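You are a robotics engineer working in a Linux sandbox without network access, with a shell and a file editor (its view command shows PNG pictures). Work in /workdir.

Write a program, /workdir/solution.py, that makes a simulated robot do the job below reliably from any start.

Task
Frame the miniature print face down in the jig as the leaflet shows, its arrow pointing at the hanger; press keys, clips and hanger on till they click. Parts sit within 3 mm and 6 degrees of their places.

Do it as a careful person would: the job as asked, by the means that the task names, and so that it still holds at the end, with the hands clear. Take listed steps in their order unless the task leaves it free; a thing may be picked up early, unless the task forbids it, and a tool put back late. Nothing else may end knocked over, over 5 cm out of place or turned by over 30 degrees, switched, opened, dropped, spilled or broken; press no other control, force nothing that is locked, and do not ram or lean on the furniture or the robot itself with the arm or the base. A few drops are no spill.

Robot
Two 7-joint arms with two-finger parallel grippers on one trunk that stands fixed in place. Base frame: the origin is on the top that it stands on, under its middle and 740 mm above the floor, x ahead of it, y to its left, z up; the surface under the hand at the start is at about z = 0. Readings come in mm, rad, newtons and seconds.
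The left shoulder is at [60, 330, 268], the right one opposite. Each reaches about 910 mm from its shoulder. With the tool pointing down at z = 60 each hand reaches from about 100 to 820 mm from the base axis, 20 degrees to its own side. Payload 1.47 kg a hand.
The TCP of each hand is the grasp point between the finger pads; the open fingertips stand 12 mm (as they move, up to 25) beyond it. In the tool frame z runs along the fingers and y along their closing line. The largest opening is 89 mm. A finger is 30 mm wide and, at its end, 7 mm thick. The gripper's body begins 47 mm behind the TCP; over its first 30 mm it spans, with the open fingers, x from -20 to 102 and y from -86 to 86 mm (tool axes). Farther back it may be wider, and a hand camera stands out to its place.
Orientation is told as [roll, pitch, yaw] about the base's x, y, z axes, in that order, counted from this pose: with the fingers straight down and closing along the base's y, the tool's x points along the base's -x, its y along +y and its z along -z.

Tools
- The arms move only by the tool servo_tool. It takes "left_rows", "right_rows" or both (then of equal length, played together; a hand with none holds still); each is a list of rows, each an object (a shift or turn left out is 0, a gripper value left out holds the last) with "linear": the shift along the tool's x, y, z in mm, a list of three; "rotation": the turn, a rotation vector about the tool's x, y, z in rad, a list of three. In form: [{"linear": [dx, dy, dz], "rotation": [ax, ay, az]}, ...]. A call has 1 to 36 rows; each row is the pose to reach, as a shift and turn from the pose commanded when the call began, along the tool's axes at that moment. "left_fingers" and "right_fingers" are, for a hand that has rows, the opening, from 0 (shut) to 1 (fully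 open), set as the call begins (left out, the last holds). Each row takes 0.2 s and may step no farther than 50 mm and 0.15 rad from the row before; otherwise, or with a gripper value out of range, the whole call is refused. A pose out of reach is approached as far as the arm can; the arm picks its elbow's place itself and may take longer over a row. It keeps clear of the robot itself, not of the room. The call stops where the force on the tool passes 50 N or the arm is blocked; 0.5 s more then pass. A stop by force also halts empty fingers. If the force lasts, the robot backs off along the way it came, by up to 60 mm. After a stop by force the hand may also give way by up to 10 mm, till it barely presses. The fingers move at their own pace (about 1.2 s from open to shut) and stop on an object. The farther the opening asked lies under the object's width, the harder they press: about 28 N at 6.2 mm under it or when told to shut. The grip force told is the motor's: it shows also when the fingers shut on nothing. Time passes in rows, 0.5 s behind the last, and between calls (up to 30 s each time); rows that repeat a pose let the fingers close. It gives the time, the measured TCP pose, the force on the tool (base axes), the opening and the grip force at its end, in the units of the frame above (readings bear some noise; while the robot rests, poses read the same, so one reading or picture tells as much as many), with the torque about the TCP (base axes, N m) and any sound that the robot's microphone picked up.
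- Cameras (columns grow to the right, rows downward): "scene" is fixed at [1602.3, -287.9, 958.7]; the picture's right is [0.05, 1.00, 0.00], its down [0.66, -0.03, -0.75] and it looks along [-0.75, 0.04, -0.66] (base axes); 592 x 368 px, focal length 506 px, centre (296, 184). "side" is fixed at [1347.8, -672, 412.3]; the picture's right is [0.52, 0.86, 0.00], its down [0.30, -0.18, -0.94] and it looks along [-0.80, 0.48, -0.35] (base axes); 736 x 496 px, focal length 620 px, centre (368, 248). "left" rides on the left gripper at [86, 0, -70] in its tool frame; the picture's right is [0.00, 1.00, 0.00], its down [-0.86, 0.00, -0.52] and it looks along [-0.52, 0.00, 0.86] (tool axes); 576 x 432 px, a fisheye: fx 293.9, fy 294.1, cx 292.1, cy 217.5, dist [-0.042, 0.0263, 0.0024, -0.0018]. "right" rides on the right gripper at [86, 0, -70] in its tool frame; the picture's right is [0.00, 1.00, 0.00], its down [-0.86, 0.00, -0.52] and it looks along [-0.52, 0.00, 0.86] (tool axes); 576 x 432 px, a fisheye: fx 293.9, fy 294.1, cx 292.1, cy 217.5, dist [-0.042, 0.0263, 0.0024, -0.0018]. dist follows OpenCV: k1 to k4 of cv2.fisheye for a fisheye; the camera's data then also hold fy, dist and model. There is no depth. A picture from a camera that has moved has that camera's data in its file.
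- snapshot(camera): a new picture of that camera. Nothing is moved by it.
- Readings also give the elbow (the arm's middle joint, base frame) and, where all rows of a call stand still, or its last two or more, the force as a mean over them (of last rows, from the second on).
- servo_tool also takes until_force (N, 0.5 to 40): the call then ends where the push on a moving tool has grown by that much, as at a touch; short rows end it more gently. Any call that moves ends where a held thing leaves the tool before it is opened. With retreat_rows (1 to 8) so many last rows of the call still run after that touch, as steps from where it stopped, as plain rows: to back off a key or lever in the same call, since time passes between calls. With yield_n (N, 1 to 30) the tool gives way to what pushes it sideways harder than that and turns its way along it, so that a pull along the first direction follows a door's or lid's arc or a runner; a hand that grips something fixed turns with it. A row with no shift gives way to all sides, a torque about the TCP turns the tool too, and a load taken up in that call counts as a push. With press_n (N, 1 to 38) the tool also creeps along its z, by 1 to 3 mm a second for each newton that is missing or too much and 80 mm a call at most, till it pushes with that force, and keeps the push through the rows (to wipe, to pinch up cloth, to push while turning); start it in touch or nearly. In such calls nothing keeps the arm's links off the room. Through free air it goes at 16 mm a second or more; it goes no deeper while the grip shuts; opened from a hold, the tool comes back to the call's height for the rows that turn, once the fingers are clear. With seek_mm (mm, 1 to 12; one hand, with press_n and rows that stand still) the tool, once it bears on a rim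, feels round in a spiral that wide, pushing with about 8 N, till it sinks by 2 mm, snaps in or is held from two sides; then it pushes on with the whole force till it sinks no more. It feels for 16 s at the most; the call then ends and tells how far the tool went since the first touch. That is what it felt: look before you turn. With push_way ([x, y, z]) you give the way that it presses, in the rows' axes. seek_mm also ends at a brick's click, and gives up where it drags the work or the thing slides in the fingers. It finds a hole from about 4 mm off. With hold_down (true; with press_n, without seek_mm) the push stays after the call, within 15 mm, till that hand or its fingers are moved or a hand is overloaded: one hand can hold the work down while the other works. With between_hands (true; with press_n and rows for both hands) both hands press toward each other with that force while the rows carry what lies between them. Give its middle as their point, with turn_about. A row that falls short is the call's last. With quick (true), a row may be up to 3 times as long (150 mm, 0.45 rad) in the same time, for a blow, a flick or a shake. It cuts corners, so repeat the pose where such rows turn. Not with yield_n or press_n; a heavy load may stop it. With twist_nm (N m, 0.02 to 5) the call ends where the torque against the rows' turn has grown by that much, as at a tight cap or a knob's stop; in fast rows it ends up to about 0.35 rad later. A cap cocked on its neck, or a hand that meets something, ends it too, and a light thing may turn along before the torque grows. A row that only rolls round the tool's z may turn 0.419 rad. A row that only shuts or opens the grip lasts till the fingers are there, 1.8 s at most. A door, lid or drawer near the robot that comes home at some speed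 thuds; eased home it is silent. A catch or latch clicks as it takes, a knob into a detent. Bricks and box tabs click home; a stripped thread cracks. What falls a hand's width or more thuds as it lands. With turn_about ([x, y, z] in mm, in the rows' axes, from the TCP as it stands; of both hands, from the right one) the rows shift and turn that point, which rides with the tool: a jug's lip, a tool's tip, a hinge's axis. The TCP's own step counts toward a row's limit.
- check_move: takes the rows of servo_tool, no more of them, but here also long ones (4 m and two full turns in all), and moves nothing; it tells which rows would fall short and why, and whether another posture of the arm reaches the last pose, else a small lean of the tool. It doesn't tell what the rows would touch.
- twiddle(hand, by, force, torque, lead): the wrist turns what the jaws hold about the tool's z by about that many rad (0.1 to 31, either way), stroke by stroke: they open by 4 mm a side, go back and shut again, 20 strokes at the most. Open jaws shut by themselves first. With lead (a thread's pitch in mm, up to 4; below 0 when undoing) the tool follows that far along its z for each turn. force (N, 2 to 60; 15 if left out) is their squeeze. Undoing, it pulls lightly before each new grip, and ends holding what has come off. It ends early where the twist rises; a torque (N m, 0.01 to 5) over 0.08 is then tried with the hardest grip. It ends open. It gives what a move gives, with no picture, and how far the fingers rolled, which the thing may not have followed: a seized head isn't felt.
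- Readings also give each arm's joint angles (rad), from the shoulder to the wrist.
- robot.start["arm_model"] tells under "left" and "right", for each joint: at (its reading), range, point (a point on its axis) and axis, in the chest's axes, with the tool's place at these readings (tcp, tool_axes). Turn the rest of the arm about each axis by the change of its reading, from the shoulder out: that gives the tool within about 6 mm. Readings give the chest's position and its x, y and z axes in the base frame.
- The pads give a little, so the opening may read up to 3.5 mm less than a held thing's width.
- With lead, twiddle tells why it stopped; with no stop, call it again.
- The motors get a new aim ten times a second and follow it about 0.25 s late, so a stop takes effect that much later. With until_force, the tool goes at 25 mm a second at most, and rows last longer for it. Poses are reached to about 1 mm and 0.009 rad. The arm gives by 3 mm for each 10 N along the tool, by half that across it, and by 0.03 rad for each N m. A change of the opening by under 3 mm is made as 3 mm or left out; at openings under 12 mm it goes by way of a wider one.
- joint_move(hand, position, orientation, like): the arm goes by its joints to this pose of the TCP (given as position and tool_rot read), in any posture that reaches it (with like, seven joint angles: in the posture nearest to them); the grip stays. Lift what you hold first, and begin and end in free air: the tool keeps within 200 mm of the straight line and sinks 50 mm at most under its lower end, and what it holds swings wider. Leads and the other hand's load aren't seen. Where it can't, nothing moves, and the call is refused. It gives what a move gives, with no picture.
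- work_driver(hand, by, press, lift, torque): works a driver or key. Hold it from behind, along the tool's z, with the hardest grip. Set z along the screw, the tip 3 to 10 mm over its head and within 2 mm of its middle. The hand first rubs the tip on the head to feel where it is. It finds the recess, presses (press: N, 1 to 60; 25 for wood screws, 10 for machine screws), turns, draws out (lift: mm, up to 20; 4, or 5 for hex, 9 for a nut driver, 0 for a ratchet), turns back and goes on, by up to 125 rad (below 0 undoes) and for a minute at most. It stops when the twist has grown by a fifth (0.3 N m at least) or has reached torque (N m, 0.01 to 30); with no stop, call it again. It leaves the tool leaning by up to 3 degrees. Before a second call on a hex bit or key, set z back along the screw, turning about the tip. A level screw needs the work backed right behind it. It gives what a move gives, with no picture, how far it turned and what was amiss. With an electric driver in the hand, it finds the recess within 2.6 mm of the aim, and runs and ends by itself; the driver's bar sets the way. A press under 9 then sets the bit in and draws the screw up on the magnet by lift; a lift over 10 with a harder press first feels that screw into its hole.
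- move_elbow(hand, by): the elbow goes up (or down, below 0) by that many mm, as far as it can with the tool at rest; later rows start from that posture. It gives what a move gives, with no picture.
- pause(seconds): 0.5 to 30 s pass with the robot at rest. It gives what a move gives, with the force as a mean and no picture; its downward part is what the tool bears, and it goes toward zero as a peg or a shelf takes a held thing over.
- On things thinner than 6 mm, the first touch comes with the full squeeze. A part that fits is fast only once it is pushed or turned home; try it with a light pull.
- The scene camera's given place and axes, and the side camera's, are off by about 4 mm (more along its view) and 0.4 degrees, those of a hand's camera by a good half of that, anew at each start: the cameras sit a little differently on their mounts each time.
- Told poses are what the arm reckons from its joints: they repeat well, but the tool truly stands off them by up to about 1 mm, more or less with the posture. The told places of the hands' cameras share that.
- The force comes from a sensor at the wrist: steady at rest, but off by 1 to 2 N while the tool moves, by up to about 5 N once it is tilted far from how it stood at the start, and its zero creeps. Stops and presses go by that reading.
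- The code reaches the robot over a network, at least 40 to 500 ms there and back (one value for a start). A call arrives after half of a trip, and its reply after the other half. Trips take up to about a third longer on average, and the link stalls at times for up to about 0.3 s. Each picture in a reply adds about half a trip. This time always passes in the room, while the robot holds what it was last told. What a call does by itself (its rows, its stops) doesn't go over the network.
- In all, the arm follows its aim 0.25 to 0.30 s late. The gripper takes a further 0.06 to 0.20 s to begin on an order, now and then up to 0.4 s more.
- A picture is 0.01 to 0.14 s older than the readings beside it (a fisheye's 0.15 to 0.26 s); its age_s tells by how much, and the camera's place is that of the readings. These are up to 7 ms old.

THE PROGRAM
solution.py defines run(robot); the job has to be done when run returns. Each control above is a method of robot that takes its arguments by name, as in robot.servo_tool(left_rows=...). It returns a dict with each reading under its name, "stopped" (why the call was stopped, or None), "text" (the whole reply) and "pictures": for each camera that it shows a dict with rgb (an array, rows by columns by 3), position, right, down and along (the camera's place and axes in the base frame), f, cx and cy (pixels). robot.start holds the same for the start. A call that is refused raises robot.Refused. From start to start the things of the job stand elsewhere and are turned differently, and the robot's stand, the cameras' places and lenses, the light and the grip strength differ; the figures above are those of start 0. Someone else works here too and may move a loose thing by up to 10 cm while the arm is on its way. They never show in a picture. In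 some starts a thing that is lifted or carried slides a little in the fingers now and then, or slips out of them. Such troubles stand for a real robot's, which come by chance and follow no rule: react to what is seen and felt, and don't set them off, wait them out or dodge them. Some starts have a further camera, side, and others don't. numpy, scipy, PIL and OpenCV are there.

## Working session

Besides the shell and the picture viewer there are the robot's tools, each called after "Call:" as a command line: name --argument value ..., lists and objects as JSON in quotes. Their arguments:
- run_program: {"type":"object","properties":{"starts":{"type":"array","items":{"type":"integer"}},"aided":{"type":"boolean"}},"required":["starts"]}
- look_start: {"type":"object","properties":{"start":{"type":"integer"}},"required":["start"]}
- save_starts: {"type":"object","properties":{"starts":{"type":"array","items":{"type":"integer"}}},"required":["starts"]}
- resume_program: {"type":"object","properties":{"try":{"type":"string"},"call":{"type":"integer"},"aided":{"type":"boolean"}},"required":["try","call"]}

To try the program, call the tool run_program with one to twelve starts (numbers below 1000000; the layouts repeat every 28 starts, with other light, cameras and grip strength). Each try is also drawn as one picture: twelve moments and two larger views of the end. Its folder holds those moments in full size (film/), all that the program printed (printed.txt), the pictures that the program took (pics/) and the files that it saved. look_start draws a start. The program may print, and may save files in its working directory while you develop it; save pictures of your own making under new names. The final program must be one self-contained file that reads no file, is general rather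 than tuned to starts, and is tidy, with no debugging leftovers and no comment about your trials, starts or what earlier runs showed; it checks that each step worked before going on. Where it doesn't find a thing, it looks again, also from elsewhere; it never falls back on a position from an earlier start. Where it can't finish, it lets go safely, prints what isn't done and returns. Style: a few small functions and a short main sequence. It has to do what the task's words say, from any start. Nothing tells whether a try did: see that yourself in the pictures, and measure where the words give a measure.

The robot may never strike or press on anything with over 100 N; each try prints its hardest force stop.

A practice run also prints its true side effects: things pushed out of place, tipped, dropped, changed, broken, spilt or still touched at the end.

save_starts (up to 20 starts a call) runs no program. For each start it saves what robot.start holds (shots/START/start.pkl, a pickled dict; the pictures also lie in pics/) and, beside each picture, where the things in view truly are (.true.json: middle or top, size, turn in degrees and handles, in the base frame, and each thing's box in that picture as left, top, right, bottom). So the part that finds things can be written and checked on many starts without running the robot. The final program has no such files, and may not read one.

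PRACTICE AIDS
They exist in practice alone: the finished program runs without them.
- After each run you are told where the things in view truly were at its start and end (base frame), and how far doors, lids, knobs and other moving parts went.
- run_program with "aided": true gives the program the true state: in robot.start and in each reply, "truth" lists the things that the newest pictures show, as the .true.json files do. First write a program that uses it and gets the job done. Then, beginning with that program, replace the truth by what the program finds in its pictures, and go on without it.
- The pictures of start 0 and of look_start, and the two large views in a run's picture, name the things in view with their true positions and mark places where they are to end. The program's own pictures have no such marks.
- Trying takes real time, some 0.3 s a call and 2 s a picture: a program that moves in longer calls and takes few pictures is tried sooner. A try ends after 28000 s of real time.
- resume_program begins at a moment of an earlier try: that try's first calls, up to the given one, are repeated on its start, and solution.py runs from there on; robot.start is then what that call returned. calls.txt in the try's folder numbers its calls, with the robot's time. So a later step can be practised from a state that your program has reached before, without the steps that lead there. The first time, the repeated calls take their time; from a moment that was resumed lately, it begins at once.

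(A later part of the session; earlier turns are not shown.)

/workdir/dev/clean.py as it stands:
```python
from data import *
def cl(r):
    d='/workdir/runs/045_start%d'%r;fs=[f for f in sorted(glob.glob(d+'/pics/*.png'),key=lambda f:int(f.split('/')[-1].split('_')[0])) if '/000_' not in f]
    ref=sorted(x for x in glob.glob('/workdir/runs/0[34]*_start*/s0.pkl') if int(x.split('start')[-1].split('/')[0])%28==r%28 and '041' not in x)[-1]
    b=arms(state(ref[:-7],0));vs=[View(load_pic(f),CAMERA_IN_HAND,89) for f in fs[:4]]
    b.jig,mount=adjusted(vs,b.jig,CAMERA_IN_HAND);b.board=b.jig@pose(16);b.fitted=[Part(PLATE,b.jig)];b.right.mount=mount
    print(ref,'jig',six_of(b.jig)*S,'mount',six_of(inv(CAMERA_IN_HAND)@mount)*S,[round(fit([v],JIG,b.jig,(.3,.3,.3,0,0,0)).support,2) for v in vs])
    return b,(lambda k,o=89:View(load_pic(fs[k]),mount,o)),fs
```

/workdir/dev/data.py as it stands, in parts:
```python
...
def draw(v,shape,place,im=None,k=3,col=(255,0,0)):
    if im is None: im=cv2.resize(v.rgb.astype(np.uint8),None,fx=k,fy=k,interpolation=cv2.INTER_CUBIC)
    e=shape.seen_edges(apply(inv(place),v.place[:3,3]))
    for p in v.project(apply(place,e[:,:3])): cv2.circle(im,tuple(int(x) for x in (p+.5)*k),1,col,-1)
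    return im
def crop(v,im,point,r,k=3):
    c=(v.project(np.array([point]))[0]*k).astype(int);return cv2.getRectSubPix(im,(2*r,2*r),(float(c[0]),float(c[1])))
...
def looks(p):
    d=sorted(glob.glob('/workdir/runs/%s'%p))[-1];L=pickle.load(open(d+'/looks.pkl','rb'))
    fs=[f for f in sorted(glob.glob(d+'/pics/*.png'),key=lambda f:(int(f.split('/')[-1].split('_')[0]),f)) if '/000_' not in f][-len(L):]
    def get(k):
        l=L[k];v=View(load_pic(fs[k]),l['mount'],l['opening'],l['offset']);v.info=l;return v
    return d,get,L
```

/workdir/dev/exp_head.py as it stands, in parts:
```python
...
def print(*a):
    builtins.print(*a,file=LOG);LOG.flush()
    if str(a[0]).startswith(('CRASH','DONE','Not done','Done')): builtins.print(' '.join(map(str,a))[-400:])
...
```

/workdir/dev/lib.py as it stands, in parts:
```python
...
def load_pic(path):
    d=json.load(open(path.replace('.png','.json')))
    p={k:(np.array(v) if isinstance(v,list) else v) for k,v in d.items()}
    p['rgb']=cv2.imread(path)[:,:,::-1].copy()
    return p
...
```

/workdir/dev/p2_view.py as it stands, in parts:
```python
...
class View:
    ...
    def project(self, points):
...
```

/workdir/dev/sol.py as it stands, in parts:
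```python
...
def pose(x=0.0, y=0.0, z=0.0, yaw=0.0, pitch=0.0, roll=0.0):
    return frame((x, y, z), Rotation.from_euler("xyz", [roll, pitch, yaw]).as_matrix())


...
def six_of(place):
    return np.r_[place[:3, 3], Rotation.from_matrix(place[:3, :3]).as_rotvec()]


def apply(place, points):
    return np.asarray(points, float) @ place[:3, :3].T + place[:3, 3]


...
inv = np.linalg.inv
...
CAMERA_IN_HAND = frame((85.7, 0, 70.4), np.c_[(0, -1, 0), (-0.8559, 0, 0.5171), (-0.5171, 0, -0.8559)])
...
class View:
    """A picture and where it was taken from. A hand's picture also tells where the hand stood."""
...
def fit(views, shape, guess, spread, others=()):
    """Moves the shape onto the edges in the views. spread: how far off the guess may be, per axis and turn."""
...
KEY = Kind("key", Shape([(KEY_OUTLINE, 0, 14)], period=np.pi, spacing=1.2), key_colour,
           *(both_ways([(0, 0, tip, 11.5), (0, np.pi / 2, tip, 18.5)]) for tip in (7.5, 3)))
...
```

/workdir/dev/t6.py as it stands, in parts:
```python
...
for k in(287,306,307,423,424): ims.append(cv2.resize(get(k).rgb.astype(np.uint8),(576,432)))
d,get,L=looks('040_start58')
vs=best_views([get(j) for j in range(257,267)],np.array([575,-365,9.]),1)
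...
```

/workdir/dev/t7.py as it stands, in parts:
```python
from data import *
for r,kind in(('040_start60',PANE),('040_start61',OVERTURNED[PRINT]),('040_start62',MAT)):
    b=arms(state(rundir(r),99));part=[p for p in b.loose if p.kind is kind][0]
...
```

```bash
cd /workdir/runs; python3 - <<'E'
import glob
for s in (1002,1001):
    L=[l.split() for l in open('045_start%d/calls.txt'%s)]
    t=0;out=[]
    for l in L[:330]:
        d=float(l[1])-t;t=float(l[1]);out.append('%s%s:%.1f'%(l[0],{'servo_tool':'','joint_move':'J','snapshot':'S'}.get(l[3],l[3]),d)+(' '.join(l[4:]) and '['+' '.join(l[4:])+']'))
    print(s,' '.join(out));print()
E
```

```text
1002 1J:6.8 2:2.1 3J:6.6 4:1.3 5S:0.1 6J:2.7 7:1.3 8S:0.2 9J:3.0 10:1.3 11S:0.2 12J:2.8 13:1.2 14S:0.2 15J:7.0 16:1.3 17S:0.1 18J:1.7 19:1.3 20S:0.1 21:1.6 22J:4.3 23:1.3 24S:0.2 25J:1.5 26:1.3 27S:0.1 28J:1.6 29:1.3 30S:0.1 31J:1.8 32:1.3 33S:0.2 34J:1.3 35:1.3 36S:0.1 37J:1.5 38:1.3 39S:0.2 40J:1.5 41:1.3 42S:0.1 43J:1.6 44:1.3 45S:0.1 46J:2.5 47:2.0 48S:0.2 49J:1.6 50:1.3 51S:0.2 52J:32.4 53:2.1 54:1.7 55S:0.1 56:1.9 57:1.9 58:2.1 59:1.9 60S:0.2 61:1.0 62J:3.1 63:1.3 64S:0.1 65:1.1 66:1.3 67S:0.2 68:1.0 69:1.7 70:1.1 71:1.9 72:1.1 73:1.5 74:1.1 75:2.3 76S:0.2 77J:2.9 78:1.3 79:1.7 80S:0.2 81:1.9 82:1.8 83:2.1 84:1.9 85S:0.2 86:1.1 87J:1.9 88:0.9 89:0.8 90:1.4 91:3.0 92:1.3 93J:2.7 94:1.3 95S:0.2 96J:1.8 97:1.3 98S:0.1 99J:2.0 100:1.3 101S:0.1 102J:1.9 103:1.3 104S:0.1 105J:1.7 106:1.3 107S:0.1 108J:2.4 109:2.1 110S:0.2 111J:1.5 112:1.3 113S:0.2 114J:1.8 115:1.3 116S:0.1 117J:1.6 118:1.3 119S:0.2 120J:1.6 121:1.3 122S:0.1 123J:21.1 124:1.3 125:1.5 126S:0.2 127:1.0 128:1.1 129:1.3 130:1.8 131:1.3 132J:5.7 133:1.3 134S:0.2 135J:1.6 136:1.3 137S:0.1 138J:2.2 139:2.0 140S:0.2 141J:1.8 142:1.3 143S:0.2 144J:2.1 145:2.1 146S:0.1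 147J:1.3 148:1.3 149S:0.2 150J:2.1 151:2.1 152S:0.1 153J:2.0 154:1.3 155S:0.1 156J:2.7 157:2.1 158S:0.2 159J:1.6 160:1.3 161S:0.2 162J:25.0 163:1.3 164:1.7 165S:0.2 166:1.8 167:1.9 168:2.1 169:1.9 170S:0.2 171:1.1 172J:1.6 173:1.5 174:2.9 175:1.6 176:1.2 177:1.0 178J:5.1 179:1.3 180:2.3 181S:0.1 182:1.9 183:1.9 184:2.1 185:1.9 186S:0.2 187:1.0 188J:6.3 189:1.3 190S:0.1 191:1.2 192:1.3 193S:0.1 194:1.2 195:1.7 196:1.1 197:1.9 198:1.0 199:1.5 200:1.1 201:2.3 202S:0.2 203J:7.3 204:1.3 205:1.7 206S:0.1 207:1.9 208:1.9 209:2.1 210:1.9 211S:0.1 212:1.1 213J:2.7 214:2.1 215S:0.1 216:1.2 217:1.3 218S:0.1 219:1.2 220:1.3 221S:0.1 222:1.2 223:1.7 224:1.1 225:1.9 226:1.1 227:1.7 228:1.1 229:2.3 230S:0.2 231J:5.6 232:1.3 233:1.9 234S:0.2 235:1.8 236:1.9 237:2.1 238:1.9 239S:0.2 240:1.1 241J:2.4 242:1.3 243S:0.2 244:1.1 245:1.3 246S:0.2 247:1.1 248:1.3 249S:0.2 250:1.2 251:1.3 252S:0.1 253:1.2 254:1.6 255:1.1 256:1.9 257:1.1 258:1.5 259:1.1 260:2.3 261S:0.2 262J:4.6 263:1.3 264:2.3 265S:0.1 266:1.8 267:1.9 268:1.3 269:1.4 270:1.8 271:1.3 272:3.3 273:1.3 274J:4.2 275:1.3 276S:0.2 277J:1.6 278:1.3 279S:0.1 280J:1.7 281:1.3 282S:0.1 283J:1.7 284:1.3 285S:0.2 286J:2.2 287:2.1 288S:0.1 289J:1.6 290:1.3 291S:0.2 292J:2.3 293:2.0 294S:0.2 295J:2.3 296:2.1 297S:0.2 298J:1.5 299:1.3 300S:0.1 301J:1.7 302:1.3 303S:0.2 304J:11.7 305:2.1 306S:0.1 307:1.0 308J:3.4 309:1.3 310S:0.1 311:1.1 312J:5.7 313:1.3 314S:0.1 315:4.1 316J:6.3 317:1.3 318:2.2 319S:0.2 320:1.8 321:2.1 322:2.1 323:1.9 324S:0.2 325:1.0 326J:4.0 327:1.3 328S:0.1 329:1.3 330:1.3

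1001 1J:6.8 2:2.1 3J:2.5 4:1.4 5S:0.1 6J:2.8 7:1.3 8S:0.2 9J:3.0 10:1.4 11S:0.2 12J:2.8 13:1.3 14S:0.2 15J:7.1 16:1.4 17S:0.1 18J:1.7 19:1.3 20S:0.2 21:1.6 22J:4.2 23:1.3 24S:0.2 25J:1.5 26:1.4 27S:0.1 28J:1.8 29:1.3 30S:0.2 31J:1.6 32:1.4 33S:0.2 34J:2.1 35:2.2 36S:0.1 37J:2.2 38:2.2 39S:0.1 40J:2.2 41:2.2 42S:0.1 43J:1.6 44:1.3 45S:0.2 46J:2.5 47:2.1 48S:0.2 49J:1.7 50:1.3 51S:0.2 52J:34.2 53:1.4 54:1.7 55S:0.2 56:1.9 57:2.0 58:2.1 59:1.9 60S:0.2 61:1.1 62J:2.1 63:1.3 64S:0.4 65:1.1 66:1.3 67S:0.2 68:1.1 69:1.4 70S:0.1 71:1.2 72:1.7 73:1.1 74:2.1 75:1.2 76:1.5 77:1.1 78:2.3 79S:0.2 80J:3.9 81:1.3 82:1.8 83S:0.2 84:1.8 85:2.0 86:1.9 87:2.0 88S:0.1 89:1.2 90J:2.3 91:1.5 92:2.5 93:1.8 94:1.1 95:1.0 96J:1.4 97:1.3 98:2.4 99S:0.2 100:1.9 101:1.9 102:2.2 103:1.9 104S:0.2 105:1.1 106J:2.3 107:1.3 108S:0.2 109:1.1 110:1.4 111S:0.1 112:1.2 113:1.7 114:1.2 115:1.9 116:1.2 117:1.5 118:1.1 119:2.4 120S:0.1 121J:3.7 122:1.4 123:1.7 124S:0.2 125:1.9 126:1.9 127:2.1 128:1.6 129:0.9 130:1.0 131:1.3 132:3.1 133:1.4 134J:2.1 135:1.4 136S:0.1 137J:1.8 138:1.4 139S:0.2 140J:1.9 141:1.3 142S:0.2 143J:1.8 144:1.3 145S:0.2 146J:1.7 147:1.3 148S:0.2 149J:1.6 150:1.4 151S:0.2 152J:1.7 153:1.3 154S:0.2 155J:1.7 156:1.3 157S:0.3 158J:1.4 159:1.4 160S:0.2 161J:1.8 162:1.3 163S:0.2 164J:34.2 165:1.3 166:1.8 167S:0.1 168:1.9 169:1.9 170:2.2 171:1.9 172S:0.2 173:1.1 174J:5.4 175:1.5 176S:0.2 177:1.1 178:1.4 179S:0.1 180:1.2 181:1.7 182:1.2 183:1.9 184:1.1 185:1.6 186:1.1 187:2.3 188S:0.2 189J:3.8 190:1.3 191:1.7 192S:0.2 193:1.9 194:1.9 195:2.1 196:2.0 197S:0.1 198:1.2 199J:2.8 200:2.2 201S:0.1 202:1.3 203:1.3 204S:0.2 205:1.2 206:1.3 207S:0.2 208:1.2 209:1.7 210:1.1 211:2.0 212:1.1 213:1.8 214:1.1 215:2.3 216S:0.2 217J:4.7 218:1.3 219:2.4 220S:0.2 221:1.8 222:2.0 223:2.1 224:1.9 225S:0.2 226:1.1 227J:3.9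 228:1.3 229S:0.2 230:1.1 231:1.3 232S:0.2 233:1.2 234:1.3 235S:0.2 236:1.9 237:2.1 238:1.9 239:17.6 240:2.1 241:2.0 242:1.5 243:1.0 244J:3.5 245:1.4 246:2.4 247S:0.2 248:1.8 249:1.9 250:2.2 251:1.9 252S:0.2 253:1.1 254J:3.8 255:1.3 256S:0.2 257:1.1 258:1.3 259S:0.2 260:1.2 261:1.3 262S:0.2 263:1.1 264:1.3 265S:0.2 266:1.2 267:1.3 268S:0.2 269:1.8 270:2.1 271:1.9 272:17.4 273:2.1 274:1.9 275:2.4 276:1.7 277J:2.5 278:1.4 279:2.3 280S:0.2 281:1.9 282:1.9 283:2.1 284:2.0 285S:0.1 286:1.1 287J:1.3 288:1.3 289S:0.2 290:1.1 291:1.4 292S:0.1 293:1.2 294:1.3 295S:0.2 296:1.8 297:2.1 298:1.9 299:1.5 300:1.0 301J:2.7 302:1.3 303:2.3 304S:0.2 305:1.9 306:1.9 307:2.1 308:1.9 309S:0.2 310:1.2 311J:2.6 312:1.3 313S:0.2 314:1.1 315:1.4 316S:0.2 317:1.1 318:1.3 319S:0.2 320:1.8 321:2.1 322:1.9 323:11.0 324:2.1 325:2.0 326:1.8 327:1.0 328J:1.6 329:1.4 330:0.9
```

```bash
cd /workdir/runs; cat > /workdir/dev/calls.py <<'E'
import sys,re
def seq(d,a=0,z=9999):
    t=0;out=[]
    for l in (l.split() for l in open(d+'/calls.txt')):
        dt=float(l[1])-t;t=float(l[1])
        if a<=int(l[0])<=z: out.append((int(l[0]),{'servo_tool':'','joint_move':'J','snapshot':'S'}.get(l[3],l[3]),dt))
    return out
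if __name__=='__main__':
    o=seq(sys.argv[1],*map(int,sys.argv[2:]));s='';i=0
    while i<len(o):
        n=0
        while i+3*n+2<len(o) and [x[1] for x in o[i+3*n:i+3*n+3]]==['J','','S']: n+=1
        if n>=3: s+='\n[%d: %d views]\n'%(o[i][0],n);i+=3*n;continue
        s+=('%d'%o[i][0] if o[i][1] else '')+'%s%s%.1f '%(o[i][1],':'*bool(o[i][1]),o[i][2]);i+=1
    print(s)
E
python3 /workdir/dev/calls.py 045_start1002 260 1385
```

```text
2.3 261S:0.2 262J:4.6 1.3 2.3 265S:0.1 1.8 1.9 1.3 1.4 1.8 1.3 3.3 1.3 
[274: 11 views]
1.0 308J:3.4 1.3 310S:0.1 1.1 312J:5.7 1.3 314S:0.1 4.1 316J:6.3 1.3 2.2 319S:0.2 1.8 2.1 2.1 1.9 324S:0.2 1.0 326J:4.0 1.3 328S:0.1 1.3 1.3 331S:0.1 1.8 2.1 1.9 1.5 0.9 0.9 338J:4.3 1.2 2.5 341S:0.2 1.8 1.9 2.7 0.9 1.2 1.3 3.7 1.2 
[350: 11 views]
1.0 384J:3.4 1.3 386S:0.2 1.0 388J:5.7 1.3 390S:0.2 4.0 392J:5.2 1.3 2.3 395S:0.2 1.8 1.9 2.1 1.9 400S:0.1 1.1 402J:2.2 1.3 404S:0.2 1.1 1.3 407S:0.2 1.1 1.3 410S:0.1 1.8 2.1 1.9 1.7 1.0 1.0 417J:3.3 1.3 2.3 420S:0.2 1.8 1.9 1.4 0.9 1.3 1.3 3.7 1.3 
[429: 11 views]
1.0 463J:3.4 1.3 465S:0.2 1.0 467J:5.7 1.3 469S:0.1 4.1 471J:3.1 1.3 2.2 474S:0.2 1.8 1.9 2.1 1.9 479S:0.2 1.0 481J:2.9 1.3 483S:0.2 1.1 1.3 486S:0.2 1.7 2.1 1.9 1.5 0.9 0.9 493J:1.8 1.3 2.3 496S:0.2 1.8 1.9 2.1 1.5 0.9 0.8 1.3 3.9 1.3 
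[506: 11 views]
1.0 540J:3.3 1.3 542S:0.2 1.1 544J:5.7 1.3 546S:0.2 4.4 548J:6.0 1.3 2.3 551S:0.2 1.8 1.9 2.4 0.9 1.4 1.3 3.7 1.3 
[560: 11 views]
1.2 594J:3.3 1.3 596S:0.2 1.2 598J:5.6 1.4 600S:0.1 4.1 602J:1.1 1.3 1.9 605S:0.2 1.8 1.9 0.9 1.3 1.3 2.9 1.3 
[613: 11 views]
1.2 647J:3.3 1.3 649S:0.2 1.8 651J:6.4 1.3 653S:0.2 4.0 655J:2.6 1.3 2.3 658S:0.1 1.9 1.9 0.9 1.3 1.3 3.3 1.3 
[666: 11 views]
1.1 700J:3.4 1.3 702S:0.1 1.2 704J:5.7 1.2 706S:0.2 3.7 708J:1.1 1.3 2.0 711S:0.2 1.8 1.9 2.1 1.9 716S:0.1 1.1 718J:1.6 1.5 2.5 1.5 1.3 2.9 0.9 
[725: 10 views]
755J:8.7 1.2 1.9 758S:0.2 1.8 1.9 2.1 1.9 763S:0.2 1.3 765J:2.0 1.6 2.9 1.5 1.1 3.1 1.2 
[772: 11 views]
1.0 806J:3.5 1.3 808S:0.1 1.0 810J:5.8 1.3 812S:0.1 3.9 814J:3.7 1.3 2.3 817S:0.2 1.8 1.9 2.1 1.9 822S:0.1 1.1 824J:2.5 1.3 826S:0.2 1.1 1.3 829S:0.1 1.1 1.3 832S:0.2 1.3 1.2 835S:0.2 1.1 1.3 838S:0.2 1.6 2.1 1.9 1.7 0.9 844J:0.9 1.3 0.9 2.5 2.3 2.1 2.1 1.1 2.3 853J:2.5 2.0 0.9 3.9 2.3 2.1 2.1 1.1 2.3 862J:1.3 1.3 0.9 3.9 2.3 2.1 2.0 1.1 2.3 871J:1.5 1.3 0.9 3.9 2.3 2.0 2.1 1.1 2.3 880J:1.6 1.3 1.3 883S:0.2 1.8 1.9 1.9 0.9 1.3 1.3 2.3 1.3 
[892: 10 views]
922J:10.2 1.3 1.3 925S:0.1 1.8 1.9 2.1 0.9 1.5 1.3 2.3 1.2 
[934: 10 views]
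964J:33.2 1.3 1.3 967S:0.2 1.8 1.9 2.4 0.9 1.4 1.3 2.3 1.3 
[976: 10 views]
1006J:34.6 1.3 1.3 1009S:0.1 1.9 1.9 1.9 0.9 1.2 1.4 2.4 1.3 
[1018: 10 views]
1048J:10.3 1.3 1.3 1051S:0.2 1.8 1.9 2.6 0.9 2.1 1.5 2.2 1.3 
[1060: 10 views]
1090J:34.8 1.2 1.4 1093S:0.1 1.9 1.9 1.9 0.8 1.3 1.3 2.3 1.3 
[1102: 10 views]
1132J:34.0 1.3 1.3 1135S:0.2 1.8 1.9 1.9 1.9 1140S:0.2 1.0 1142J:1.4 1.3 1144S:0.2 1.1 1.3 1147S:0.1 1.1 1.3 1150S:0.1 1.1 1.3 1153S:0.2 1.0 1.3 1156S:0.2 1.5 1.5 1.1 2.2 1161J:2.7 1.3 3.0 1.0 2.3 1166J:3.2 1.3 1.3 1169S:0.2 1.8 1.9 1.8 0.9 1.3 1.3 2.2 1.3 
[1178: 10 views]
1208J:13.0 1.3 1.3 1211S:0.2 1.8 1.9 2.3 1.9 1216S:0.2 1.1 1218J:2.0 0.9 1.0 1.3 2.3 1.3 
[1224: 10 views]
1254J:13.8 1.3 1.3 1257S:0.2 1.9 1.8 1.9 1.9 1262S:0.2 1.1 1264J:3.0 1.3 1266S:0.2 1.1 1.3 1269S:0.1 1.1 1.3 1272S:0.2 1.3 1.5 1.1 2.3 1277J:2.7 1.3 3.0 1.1 2.3 2.1 1283J:3.0 1.5 2.9 1.5 1.9 1.0 1289J:1.5 1.5 2.6 1.5 1.1 1.9 0.9 
[1296: 10 views]
1326J:13.6 1.3 1328J:2.5 1.3 1.3 1331S:0.1 2.1 1.9 1.9 1.9 1.2 1337J:2.0 1.3 3.7 1340J:2.5 1.3 3.7 1343S:0.2 2.2 1345S:0.1 2.0 2.4 1.5 0.9 3.3 0.9 1352J:1.7 1.5 1354J:1.6 0.9 0.9 2.3 0.9 2.0 1360J:1.1 0.9 0.9 1.3 1364J:1.2 0.9 0.9 1.3 1368J:1.2 0.9 0.9 1.3 1.6 1373J:1.0 0.9 0.9 1.3 1377J:1.2 0.9 0.9 1.2 1381J:1.3 0.8 0.9 1.3 1385J:1.2 
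```

```bash
cd /workdir; cat > solution.py <<'E'
def show(tag,r):
    print(tag,'t',r['time_s'],'w',r['right_gripper_width'],'f',r['right_finger_force'],r['right_position'],r['right_contact_force'],'STOP',r['stopped'])
    x=[l[:200] for l in r['text'].split('\n') if not l.startswith(('time_s','left_','right_','chest','right joints','left joints'))]
    if x: print('   ',x)
def run(robot):
    show('start',robot.start)
    Z={'linear':[0,0,0],'rotation':[0,0,0]}
    show('wait',robot.servo_tool(right_rows=[Z]*3))
    w=robot.start['right_gripper_width']
    for i in range(8):
        show('open',robot.servo_tool(right_rows=[Z]*4,right_fingers=(27 if w<15 else 33)/89))
        show('shut',robot.servo_tool(right_rows=[Z]*4,right_fingers=(4.5 if w<15 else 11.5)/89))
    robot.snapshot(camera='right')
    for i in range(3):
        show('up',robot.servo_tool(right_rows=[{'linear':[0,0,-10*k]} for k in (1,2,3,4,5,5,5)]))
        show('down',robot.servo_tool(right_rows=[{'linear':[0,0,10*k]} for k in (1,2,3,4,5,5,5)]))
E
```

```text
(no output)
```

Call:
resume_program --try "045_start1002" --call 268

```text
start 1002: the program ran to its end; ended at 501 s after 24 calls; force stops 1, the hardest at 50 N; side effects: none; picture: runs/046_start1002/film.png
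truly, at the start (base frame, mm): short frame rail middle [698.0, -557.0, 21.0], turned -135.0 degrees; long frame rail middle [737.0, -387.0, 21.0], turned 135.0 degrees; short frame rail middle [239.0, -97.0, 21.0], turned -135.0 degrees; long frame rail middle [424.0, -76.0, 21.0], turned -33.0 degrees; clear pane middle [580.0, -424.0, 18.0], turned 135.0 degrees; window mat middle [647.0, -491.0, 18.0], turned 135.0 degrees; miniature print middle [368.0, -212.0, 18.0], turned 135.0 degrees; backing board middle [341.0, -150.0, 24.0], turned 17.0 degrees; butterfly key middle [575.0, -63.0, 16.0], turned 139.0 degrees; butterfly key middle [630.0, -163.0, 16.0], turned -69.0 degrees; butterfly key middle [691.0, -169.0, 16.0], turned 102.0 degrees; butterfly key middle [453.0, 14.0, 16.0], turned -111.0 degrees; brass clip middle [830.0, -322.0, 15.0], turned -81.0 degrees; brass clip middle [658.0, -280.0, 15.0], turned -56.0 degrees; brass clip middle [339.0, 31.0, 15.0], turned -144.0 degrees; brass clip middle [370.0, 63.0, 15.0], turned 151.0 degrees
truly, at the end (base frame, mm): short frame rail middle [478.0, -313.0, 35.0], turned -45.0 degrees; long frame rail middle [502.0, -232.0, 35.0], turned -135.0 degrees; short frame rail middle [582.0, -209.0, 35.0], turned 135.0 degrees; long frame rail middle [560.0, -290.0, 35.0], turned 45.0 degrees; clear pane middle [580.0, -424.0, 18.0], turned 135.0 degrees; window mat middle [647.0, -491.0, 18.0], turned 135.0 degrees; miniature print middle [368.0, -212.0, 18.0], turned 135.0 degrees; backing board middle [341.0, -150.0, 24.0], turned 17.0 degrees; butterfly key middle [575.0, -63.0, 16.0], turned 139.0 degrees; butterfly key middle [630.0, -163.0, 16.0], turned -69.0 degrees; butterfly key middle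 [689.0, -170.0, 16.0], turned 98.0 degrees; butterfly key middle [453.0, 14.0, 16.0], turned -111.0 degrees; brass clip middle [830.0, -322.0, 15.0], turned -81.0 degrees; brass clip middle [658.0, -280.0, 15.0], turned -56.0 degrees; brass clip middle [339.0, 31.0, 15.0], turned -144.0 degrees; brass clip middle [370.0, 63.0, 15.0], turned 151.0 degrees
 (right hand): the force on the tool passed its limit at 50 N (the readings are from after the stop); the commanded pose is now the measured one
    ['stops so far: 1, the hardest at 50 N', 'stopped in row 1 (right hand): the force on the tool passed its limit at 50 N (the readings are from after the stop); the commanded pose is now the measured one']
open t 466.3 w 27.2 f 0.1 [689.5, -170.1, 44.1] [0.1, -0.1, -0.3] STOP None
    ['stops so far: 1, the hardest at 50 N']
shut t 468.4 w 4.8 f 0.2 [689.5, -170.1, 44.0] [0.1, -0.1, -0.1] STOP None
    ['stops so far: 1, the hardest at 50 N']
open t 470.5 w 26.8 f 0.0 [689.5, -170.1, 44.0] [0.1, -0.2, -0.1] STOP None
    ['stops so far: 1, the hardest at 50 N']
shut t 472.4 w 5.2 f 0.0 [689.5, -170.1, 43.9] [0.2, 0.0, -0.3] STOP None
    ['stops so far: 1, the hardest at 50 N']
open t 474.4 w 27.2 f 0.1 [689.5, -170.2, 43.9] [0.0, 0.0, -0.1] STOP None
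    ['stops so far: 1, the hardest at 50 N']
shut t 476.5 w 4.8 f 0.2 [689.4, -170.1, 43.8] [0.0, -0.1, -0.1] STOP None
    ['stops so far: 1, the hardest at 50 N']
open t 478.4 w 26.8 f 0.1 [689.4, -170.2, 43.8] [0.1, 0.0, -0.1] STOP None
    ['stops so far: 1, the hardest at 50 N']
shut t 480.3 w 3.6 f 0.0 [689.5, -170.3, 43.9] [-0.1, 0.0, -0.1] STOP None
    ['stops so far: 1, the hardest at 50 N']
open t 482.2 w 26.8 f 0.0 [689.5, -170.3, 43.8] [0.2, 0.1, 0.2] STOP None
    ['stops so far: 1, the hardest at 50 N']
shut t 484.1 w 4.0 f 0.1 [689.5, -170.2, 43.8] [0.2, 0.1, 0.0] STOP None
    ['stops so far: 1, the hardest at 50 N']
open t 486.0 w 27.2 f 0.0 [689.5, -170.2, 43.7] [-0.1, 0.1, -0.1] STOP None
    ['stops so far: 1, the hardest at 50 N']
shut t 487.9 w 4.4 f 0.0 [689.5, -170.4, 44.0] [0.3, -0.1, -0.1] STOP None
    ['stops so far: 1, the hardest at 50 N']
up t 490.3 w 4.4 f 0.1 [689.6, -170.1, 93.9] [0.3, 0.1, -0.4] STOP None
    ['stops so far: 1, the hardest at 50 N']
down t 492.4 w 4.4 f 0.0 [689.6, -170.0, 43.5] [0.0, 0.2, 0.0] STOP None
    ['stops so far: 1, the hardest at 50 N']
up t 494.4 w 4.4 f 0.0 [689.8, -170.1, 94.0] [0.0, 0.0, -0.3] STOP None
    ['stops so far: 1, the hardest at 50 N']
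down t 496.5 w 4.4 f 0.0 [689.4, -170.1, 44.2] [0.0, 0.2, 0.0] STOP None
    ['stops so far: 1, the hardest at 50 N']
up t 498.6 w 4.4 f 0.1 [689.4, -170.3, 94.2] [-0.2, -0.1, -0.5] STOP None
    ['stops so far: 1, the hardest at 50 N']
down t 500.7 w 4.4 f 0.1 [689.4, -170.4, 44.1] [0.3, 0.3, 0.1] STOP None
    ['stops so far: 1, the hardest at 50 N']
```

```bash
cd /workdir; cp bak_044/clean_045.py solution.py; cat runs/046*/printed.txt
```

```text
start t 455.5 w 4.0 f 0.0 [689.7, -170.0, 43.7] [0.3, 0.4, 0.5] STOP stopped in row 1 (right hand): the held thing left the tool; the commanded pose is now the measured one
    ['stopped in row 1 (right hand): the held thing left the tool; the commanded pose is now the measured one']
wait t 457.3 w 3.2 f 0.0 [690.2, -169.9, 43.6] [0.3, 0.1, 0.2] STOP None
open t 459.2 w 26.4 f 0.1 [690.0, -170.0, 43.9] [-0.1, 0.1, -0.2] STOP None
shut t 461.1 w 5.2 f 0.2 [690.0, -170.0, 43.7] [0.2, -0.1, -0.1] STOP None
open t 463.2 w 27.2 f 0.0 [690.0, -170.0, 43.7] [0.2, 0.0, -0.1] STOP None
shut t 464.4 w 10.4 f 0.1 [689.2, -170.8, 44.2] [0.1, 0.1, -0.4] STOP stopped in row 1 (right hand): the force on the tool passed its limit at 50 N (the readings are from after the stop); the commanded pose is now the measured one
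    ['stops so far: 1, the hardest at 50 N', 'stopped in row 1 (right hand): the force on the tool passed its limit at 50 N (the readings are from after the stop); the commanded pose is now the measured one']
open t 466.3 w 27.2 f 0.1 [689.5, -170.1, 44.1] [0.1, -0.1, -0.3] STOP None
    ['stops so far: 1, the hardest at 50 N']
shut t 468.4 w 4.8 f 0.2 [689.5, -170.1, 44.0] [0.1, -0.1, -0.1] STOP None
    ['stops so far: 1, the hardest at 50 N']
open t 470.5 w 26.8 f 0.0 [689.5, -170.1, 44.0] [0.1, -0.2, -0.1] STOP None
    ['stops so far: 1, the hardest at 50 N']
shut t 472.4 w 5.2 f 0.0 [689.5, -170.1, 43.9] [0.2, 0.0, -0.3] STOP None
    ['stops so far: 1, the hardest at 50 N']
open t 474.4 w 27.2 f 0.1 [689.5, -170.2, 43.9] [0.0, 0.0, -0.1] STOP None
    ['stops so far: 1, the hardest at 50 N']
shut t 476.5 w 4.8 f 0.2 [689.4, -170.1, 43.8] [0.0, -0.1, -0.1] STOP None
    ['stops so far: 1, the hardest at 50 N']
open t 478.4 w 26.8 f 0.1 [689.4, -170.2, 43.8] [0.1, 0.0, -0.1] STOP None
    ['stops so far: 1, the hardest at 50 N']
shut t 480.3 w 3.6 f 0.0 [689.5, -170.3, 43.9] [-0.1, 0.0, -0.1] STOP None
    ['stops so far: 1, the hardest at 50 N']
open t 482.2 w 26.8 f 0.0 [689.5, -170.3, 43.8] [0.2, 0.1, 0.2] STOP None
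    ['stops so far: 1, the hardest at 50 N']
shut t 484.1 w 4.0 f 0.1 [689.5, -170.2, 43.8] [0.2, 0.1, 0.0] STOP None
    ['stops so far: 1, the hardest at 50 N']
open t 486.0 w 27.2 f 0.0 [689.5, -170.2, 43.7] [-0.1, 0.1, -0.1] STOP None
    ['stops so far: 1, the hardest at 50 N']
shut t 487.9 w 4.4 f 0.0 [689.5, -170.4, 44.0] [0.3, -0.1, -0.1] STOP None
    ['stops so far: 1, the hardest at 50 N']
up t 490.3 w 4.4 f 0.1 [689.6, -170.1, 93.9] [0.3, 0.1, -0.4] STOP None
    ['stops so far: 1, the hardest at 50 N']
down t 492.4 w 4.4 f 0.0 [689.6, -170.0, 43.5] [0.0, 0.2, 0.0] STOP None
    ['stops so far: 1, the hardest at 50 N']
up t 494.4 w 4.4 f 0.0 [689.8, -170.1, 94.0] [0.0, 0.0, -0.3] STOP None
    ['stops so far: 1, the hardest at 50 N']
down t 496.5 w 4.4 f 0.0 [689.4, -170.1, 44.2] [0.0, 0.2, 0.0] STOP None
    ['stops so far: 1, the hardest at 50 N']
up t 498.6 w 4.4 f 0.1 [689.4, -170.3, 94.2] [-0.2, -0.1, -0.5] STOP None
    ['stops so far: 1, the hardest at 50 N']
down t 500.7 w 4.4 f 0.1 [689.4, -170.4, 44.1] [0.3, 0.3, 0.1] STOP None
    ['stops so far: 1, the hardest at 50 N']
```

```bash
cd /workdir; grep -n -A4 "def tip_depth" dev/p*.py; ls runs/046_start1002 runs/046_start1002/pics; grep -h -A3 "pick key" runs/040_start*/log.txt | head -20; grep -h "  grip" runs/040_start5[0-9]/log.txt | head -30
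```

```text
dev/p1_geom.py:196:def tip_depth(opening):
dev/p1_geom.py-197-    """How far the fingertips stand beyond the TCP."""
dev/p1_geom.py-198-    return np.interp(opening, [0, 12, 20, 30, 45, 55, 70, 89], [25.0, 25.3, 25.4, 25.2, 23.9, 22.2, 18.9, 12.4])
dev/p1_geom.py-199-
dev/p1_geom.py-200-
runs/046_start1002:
calls.txt
film
film.png
pics
printed.txt
solution.py

runs/046_start1002/pics:
324_right.json
324_right.png
  pick key support 0.85 [-0.4   0.37 -0.02  0.  ] cost 0.0 tilt 0.0 width 11 twist 0.03
  grip 11.9 17.1 [-0.12  0.08 -0.07] twist 0.035
   #69
  held  0.81 [-0.39 -0.14 -0.15  0.    0.12 -0.03] 0.74 [-0.43 -0.14 -0.27  0.   -0.06 -0.02]
--
  pick key support 0.89 [-0.26  0.71  0.   -0.01] cost 3.3 tilt 0.0 width 11 twist -0.916
  grip 11.9 18.0 [ 0.46 -0.26  0.01] twist -0.88
   #73
  held  0.69 [ 0.06  0.16 -0.14  0.   -0.06 -0.05] 0.68 [ 0.38  0.16 -0.52 -0.   -0.03 -0.05]
--
  pick key support 0.80 [ 0.01  0.15 -0.05 -0.02] cost 6.0 tilt 0.0 width 11 twist -0.031
  grip 11.9 18.3 [ 0.07 -0.3   0.26] twist -0.024
   #79
  held  0.86 [-0.34 -0.11 -0.17 -0.    0.04 -0.05] 0.59 [-0.42 -0.11 -0.42 -0.   -0.39 -0.12]
--
  pick key support 0.82 [-0.09 -0.4  -0.07 -0.01] cost 0.0 tilt 0.0 width 11 twist 0.113
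  grip 11.9 16.4 [-0.13 -0.11 -0.03] twist 0.003
   #95
  held  0.67 [-0.03 -0.08 -0.17 -0.   -0.02 -0.03] 0.67 [-0.4  -0.09 -0.66 -0.   -0.17 -0.07]
--
  grip 29.9 16.9 [-0.53  0.08 -0.01] twist 0.045
  grip 29.9 16.7 [-0.12 -0.02  0.48] twist -0.789
  grip 29.9 16.7 [0.33 0.03 0.09] twist -0.867
  grip 29.9 16.4 [ 0.2  -0.18  0.26] twist -0.838
  grip 29.9 16.2 [-0.08 -0.05 -0.04] twist 0.023
  grip 29.9 16.9 [-0.16  0.3   0.11] twist 0.082
  grip 4.0 25.6 [0.46 0.21 0.25] twist -1.21
  grip 29.9 16.6 [0.08 0.16 0.05] twist 0.019
  grip 11.9 17.1 [-0.12  0.08 -0.07] twist 0.035
  grip 11.9 18.0 [ 0.46 -0.26  0.01] twist -0.88
  grip 11.9 18.3 [ 0.07 -0.3   0.26] twist -0.024
  grip 11.9 16.4 [-0.13 -0.11 -0.03] twist 0.003
  grip 18.7 16.2 [-0.4  -0.14  0.19] twist -0.822
  grip 11.9 16.1 [ 0.17 -0.19  0.09] twist 0.04
  grip 54.7 18.5 [0.29 0.42 0.33] twist -0.005
  grip 54.7 18.2 [-0.28  0.12 -0.03] twist -0.894
  grip 12.2 16.6 [ 0.28 -0.09 -0.34] twist -0.447
  grip 54.7 18.6 [ 0.1  -0.14  1.34] twist -0.935
  grip 54.7 17.7 [-0.05 -0.27  0.4 ] twist -0.019
  grip 54.7 16.6 [0.29 0.11 0.03] twist 0.564
  grip 28.1 16.7 [-0.18 -0.03 -0.09] twist -0.002
  grip 54.7 18.3 [-0.18 -0.03 -0.05] twist 0.0
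  grip 12.2 17.2 [-0.14 -0.05  0.59] twist -0.002
  grip 12.2 17.3 [0.18 0.37 0.33] twist -0.848
  grip 12.2 18.1 [-0.41  0.57 -0.22] twist -0.438
  grip 12.2 16.9 [-0.15  0.17  0.22] twist -0.003
  grip 11.9 17.1 [ 0.01 -0.24 -0.08] twist 0.038
  grip 11.9 17.5 [ 0.   -0.01  0.25] twist 0.012
  grip 30.0 27.1 [0.05 0.02 0.04] twist 0.005
  grip 30.0 27.5 [-0.5  -0.54  0.24] twist 0.007
```

View /workdir/runs/046_start1002/pics/324_right.png

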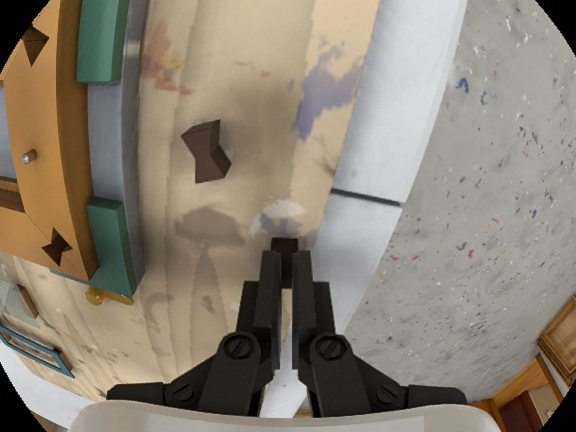

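```bash
cd /workdir/dev; python3 - <<'E'
from clean import *
b,get,fs=cl(1002)
for k,f in enumerate(fs[:70]):
    print(k,f.split('/')[-1],end=' | ')
print()
v=get(64);print(six_of(v.hand)*S)
for z in (9,11,13):
    f=fit([v],KEY.shape,pose(691,-169,z,np.radians(102)),(5,5,.5,0,0,.3));print(f.support,six_of(f.place)*S)
E
```

```text
/workdir/runs/036_start50/s0.pkl jig [ 529.99 -263.44    9.      0.      0.     44.75] mount [ 2.51  0.29 -0.39 -0.09  0.04 -0.12] [np.float32(0.94), np.float32(0.93), np.float32(0.95), np.float32(0.89)]
0 007_right.png | 1 011_right.png | 2 014_right.png | 3 018_right.png | 4 022_right.png | 5 025_right.png | 6 031_right.png | 7 034_right.png | 8 038_right.png | 9 041_right.png | 10 045_right.png | 11 048_right.png | 12 052_right.png | 13 055_right.png | 14 059_right.png | 15 063_right.png | 16 068_right.png | 17 074_right.png | 18 079_right.png | 19 083_right.png | 20 093_right.png | 21 098_right.png | 22 104_right.png | 23 115_right.png | 24 119_right.png | 25 122_right.png | 26 126_right.png | 27 129_right.png | 28 132_right.png | 29 136_right.png | 30 139_right.png | 31 142_right.png | 32 145_right.png | 33 150_right.png | 34 159_right.png | 35 162_right.png | 36 165_right.png | 37 168_right.png | 38 172_right.png | 39 175_right.png | 40 178_right.png | 41 181_right.png | 42 185_right.png | 43 188_right.png | 44 193_right.png | 45 198_right.png | 46 210_right.png | 47 216_right.png | 48 220_right.png | 49 223_right.png | 50 233_right.png | 51 237_right.png | 52 243_right.png | 53 247_right.png | 54 250_right.png | 55 253_right.png | 56 263_right.png | 57 267_right.png | 58 273_right.png | 59 277_right.png | 60 280_right.png | 61 283_right.png | 62 286_right.png | 63 296_right.png | 64 300_right.png | 65 312_right.png | 66 315_right.png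 | 67 318_right.png | 68 321_right.png | 69 324_right.png | 
[ 690.38 -171.23   92.19    0.08   -0.06  146.35]
0.25305977 [ 694.38 -168.25    8.98   -0.     -0.    108.46]
0.24902603 [ 694.13 -168.24   11.02   -0.     -0.    109.93]
0.2274455 [ 695.14 -169.42   13.04    0.     -0.    112.13]
```

```bash
cd /workdir/dev; python3 - <<'E'
from clean import *
b,get,fs=cl(1002)
v=get(64,56);print(six_of(v.hand)*S)
for z in (5,7,9,11,13):
    f=fit([v],KEY.shape,pose(691,-169,z,np.radians(146)),(5,5,.5,0,0,.3));print(f.support,six_of(f.place)*S)
w=View(load_pic('/workdir/runs/046_start1002/pics/324_right.png'),b.right.mount,4);print(six_of(w.hand)*S)
im=draw(w,KEY.shape,pose(689,-170,9,np.radians(143)),k=6)
ims=[crop(w,im,(689.5,-170,19),300,6),crop(w,cv2.resize((255*(w.rgb/255)**.5).astype(np.uint8),None,fx=6,fy=6,interpolation=cv2.INTER_CUBIC),(689.5,-170,19),300,6)]
show(ims,2)
E
```

```text
/workdir/runs/036_start50/s0.pkl jig [ 529.99 -263.44    9.      0.      0.     44.75] mount [ 2.51  0.29 -0.39 -0.09  0.04 -0.12] [np.float32(0.94), np.float32(0.93), np.float32(0.95), np.float32(0.89)]
[ 690.38 -171.23   92.19    0.08   -0.06  146.35]
0.8620769 [ 691.29 -171.99    5.14   -0.      0.    146.1 ]
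0.86956215 [ 690.49 -171.42    7.11   -0.      0.    146.03]
0.8778105 [ 689.62 -170.8     9.     -0.      0.    145.99]
0.88186973 [ 688.69 -170.14   10.9    -0.      0.    145.96]
0.84488106 [ 687.78 -169.48   12.83   -0.      0.    145.96]
[ 690.37 -171.34   44.66    0.36    0.15  145.87]
```

View /tmp/a.png

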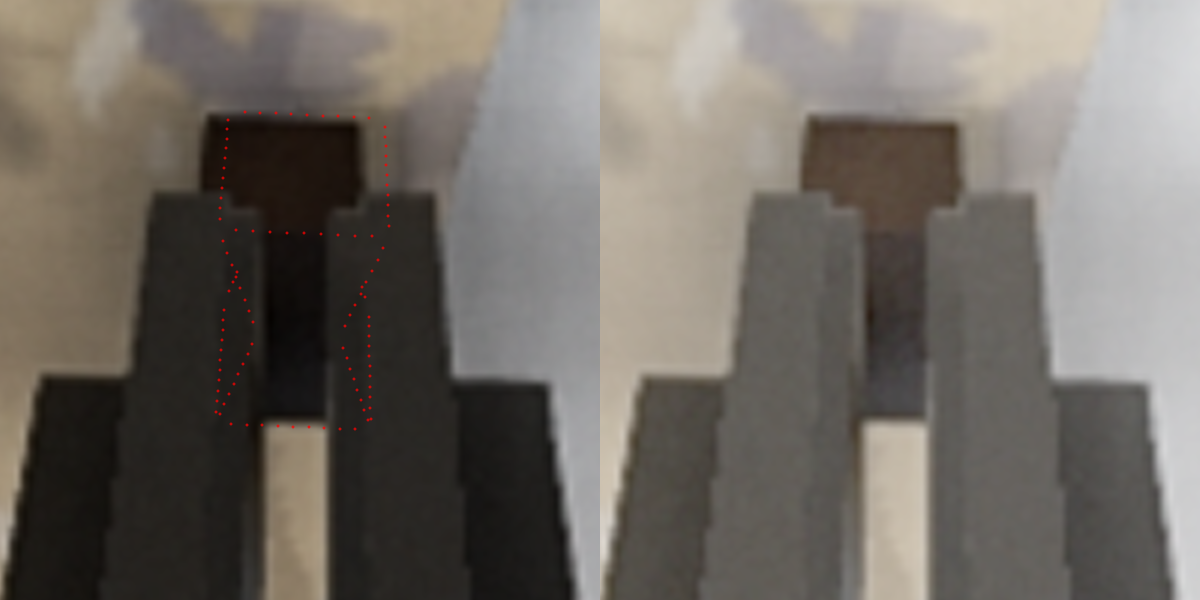

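```bash
cd /workdir/dev; sed -n 1,75p p2_view.py; python3 - <<'E'
from clean import *
b,get,fs=cl(1002)
w=View(load_pic('/workdir/runs/046_start1002/pics/324_right.png'),b.right.mount,4)
c=w.project(np.array([(689.5,-170,19)]))[0];print(c)
for z in (-21,-23,-25,-27):
    p=w.project(apply(w.hand,np.array([(15,9,z),(15,-9,z),(15,2,z),(15,-2,z)],float)));print(z,((p+.5)*6-(c*6).astype(int)+300).round().tolist())
E
```

```text
# ---------------------------------------------------------------- pictures

CAMERA_IN_HAND = frame((85.7, 0, 70.4), np.c_[(0, -1, 0), (-0.8559, 0, 0.5171), (-0.5171, 0, -0.8559)])


def camera_place(picture):
    axes = np.c_[picture["right"], picture["down"], picture["along"]]
    return frame(picture["position"], Rotation.from_matrix(axes).as_matrix())


class View:
    """A picture and where it was taken from. A hand's picture also tells where the hand stood."""

    def __init__(self, picture, mount=CAMERA_IN_HAND, opening=None, offset=(0, 0, 0)):
        self.rgb = np.asarray(picture["rgb"], np.float32)
        self.lens = picture
        self.place = camera_place(picture)
        self.hand = inv(pose(*offset)) @ self.place @ inv(CAMERA_IN_HAND)
        self.free = np.zeros(self.rgb.shape[:2], np.uint8)
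        self.free[4:-4, 4:-4] = 1
        if opening is not None:
            self.place = self.hand @ mount
            self._mask_hand(opening)

    def _mask_hand(self, opening):
        rows, cols = np.indices(self.free.shape)
        self.free[(np.hypot(cols - self.lens["cx"], rows - self.lens["cy"]) > 1.06 * self.lens["f"])] = 0
        tip, gap = -tip_depth(opening), opening / 2
        blocks = [((-15, 15), (gap - 0.7, gap + 7.7), (tip - 0.7, tip + 38)),
                  ((-9, 9), (gap, gap + 14), (tip + 12, tip + 45)),
                  ((-18, 18), (gap, gap + 21), (tip + 32, 60)),
                  ((-15, 18), (gap + 15, 90), (tip + 40, 70)),
                  ((-20, 21), (-1, 50), (46, 70))]
        for (xs, ys, zs), side in product(blocks, (1, -1)):
            corners = np.array(list(product(xs, np.linspace(*ys, 4) * side, zs)))
            outline = cv2.convexHull(np.round(self.project(apply(self.hand, corners))).astype(np.int32))
            cv2.fillConvexPoly(self.free, outline, 0)

    def project(self, points):
        x, y, z = np.moveaxis(apply(inv(self.place), points), -1, 0)
        lens = self.lens
        if lens.get("model") == "fisheye":
            radius = np.hypot(x, y) + 1e-9
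            angle = np.minimum(np.arctan2(radius, z), 1.5)
            scale = angle * np.polyval(np.r_[np.asarray(lens["dist"])[::-1], 1], angle ** 2) / radius
        else:
            scale = 1 / np.maximum(z, 1e-3)
        return np.stack([lens["cx"] + lens["f"] * x * scale, lens["cy"] + lens.get("fy", lens["f"]) * y * scale], -1)

    def sees(self, points):
        return read(self.free, self.project(points), cv2.INTER_NEAREST) > 0


def read(image, pixels, method=cv2.INTER_LINEAR):
    flat = np.clip(pixels, -99, 9999).astype(np.float32)
    flat = flat if flat.ndim == 3 else flat.reshape(-1, 1, 2)
    if not flat.size:
        return np.zeros(pixels.shape[:-1] + image.shape[2:])
    return cv2.remap(image, flat, None, method).reshape(pixels.shape[:-1] + image.shape[2:])


# ---------------------------------------------------------------- fitting shapes to edges

SUBSTEP = 0.5
CLEAR_EDGE = 6.0
TRIALS = 2 * qmc.Halton(6, scramble=False).random(3000) - 1


def edge_profiles(view, shape, place, others, reach):
    """Edge strength across each visible model edge, and how a small move of the shape shifts that edge."""
    edges = shape.seen_edges(apply(inv(place), view.place[:3, 3]))
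    points = apply(place, edges[:, :3])
    shown = view.sees(points)
/workdir/runs/036_start50/s0.pkl jig [ 529.99 -263.44    9.      0.      0.     44.75] mount [ 2.51  0.29 -0.39 -0.09  0.04 -0.12] [np.float32(0.94), np.float32(0.93), np.float32(0.95), np.float32(0.89)]
[287.61 268.17]
-21 [[154.0, 193.0], [428.0, 194.0], [260.0, 193.0], [321.0, 194.0]]
-23 [[157.0, 174.0], [426.0, 175.0], [261.0, 175.0], [321.0, 175.0]]
-25 [[159.0, 157.0], [425.0, 158.0], [262.0, 157.0], [321.0, 158.0]]
-27 [[161.0, 139.0], [424.0, 140.0], [263.0, 140.0], [321.0, 140.0]]
```

```bash
cd /workdir/dev; python3 - <<'E'
from clean import *
ims=[]
def one(v,o,tag):
    k=5;im=cv2.resize((255*(v.rgb/255)**.5).astype(np.uint8),None,fx=k,fy=k,interpolation=cv2.INTER_CUBIC)
    for z,col in((-25.3,(255,0,0)),(-21,(0,255,0))):
        for p in v.project(apply(v.hand,np.array([(15,s*(o/2+y),z) for s in(1,-1) for y in(0,2,4,7)],float))): cv2.circle(im,tuple(int(x) for x in (p+.5)*k),2,col,-1)
    c=crop(v,im,apply(v.hand,np.array([15,0,-22.])),190,k);cv2.putText(c,tag,(5,20),0,.6,(255,255,0),2);ims.append(c)
for r in('040_start56','040_start57','040_start58','040_start59','040_start60','040_start61'):
    try: d,get,L=looks(r)
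    except Exception as e: print(r,e);continue
    k=[i for i,l in enumerate(L) if l['kind']=='key'][0];print(r,six_of(inv(CAMERA_IN_HAND)@L[k]['mount'])*S,L[k]['opening'],L[k]['lens']['f'],L[k]['lens']['cy']);one(get(k),L[k]['opening'],r)
b,get,fs=cl(1002)
import calls
snaps=[c[0] for c in calls.seq('/workdir/runs/045_start1002') if c[1]=='S']
v=get(snaps.index(324),11.9);one(v,11.9,'1002');print(v.lens['f'],v.lens['cy'])
v=get(snaps.index(60),30);one(v,30,'1002 rail')
show(ims,4)
E
```

```text
040_start56 list index out of range
040_start57 list index out of range
040_start58 [-2.13  1.9   1.12  0.07 -0.05  0.05] 11.9 293.9 217.5
040_start59 [ 0.5   0.85  0.29 -0.1   0.13 -0.14] 12.0 293.9 217.5
040_start60 [-1.2   0.94 -1.09  0.06  0.08  0.01] 12.0 293.9 217.5
040_start61 [ 0.35 -1.12  1.15 -0.09  0.16  0.16] 12.0 293.9 217.5
/workdir/runs/036_start50/s0.pkl jig [ 529.99 -263.44    9.      0.      0.     44.75] mount [ 2.51  0.29 -0.39 -0.09  0.04 -0.12] [np.float32(0.94), np.float32(0.93), np.float32(0.95), np.float32(0.89)]
293.9 217.5
```

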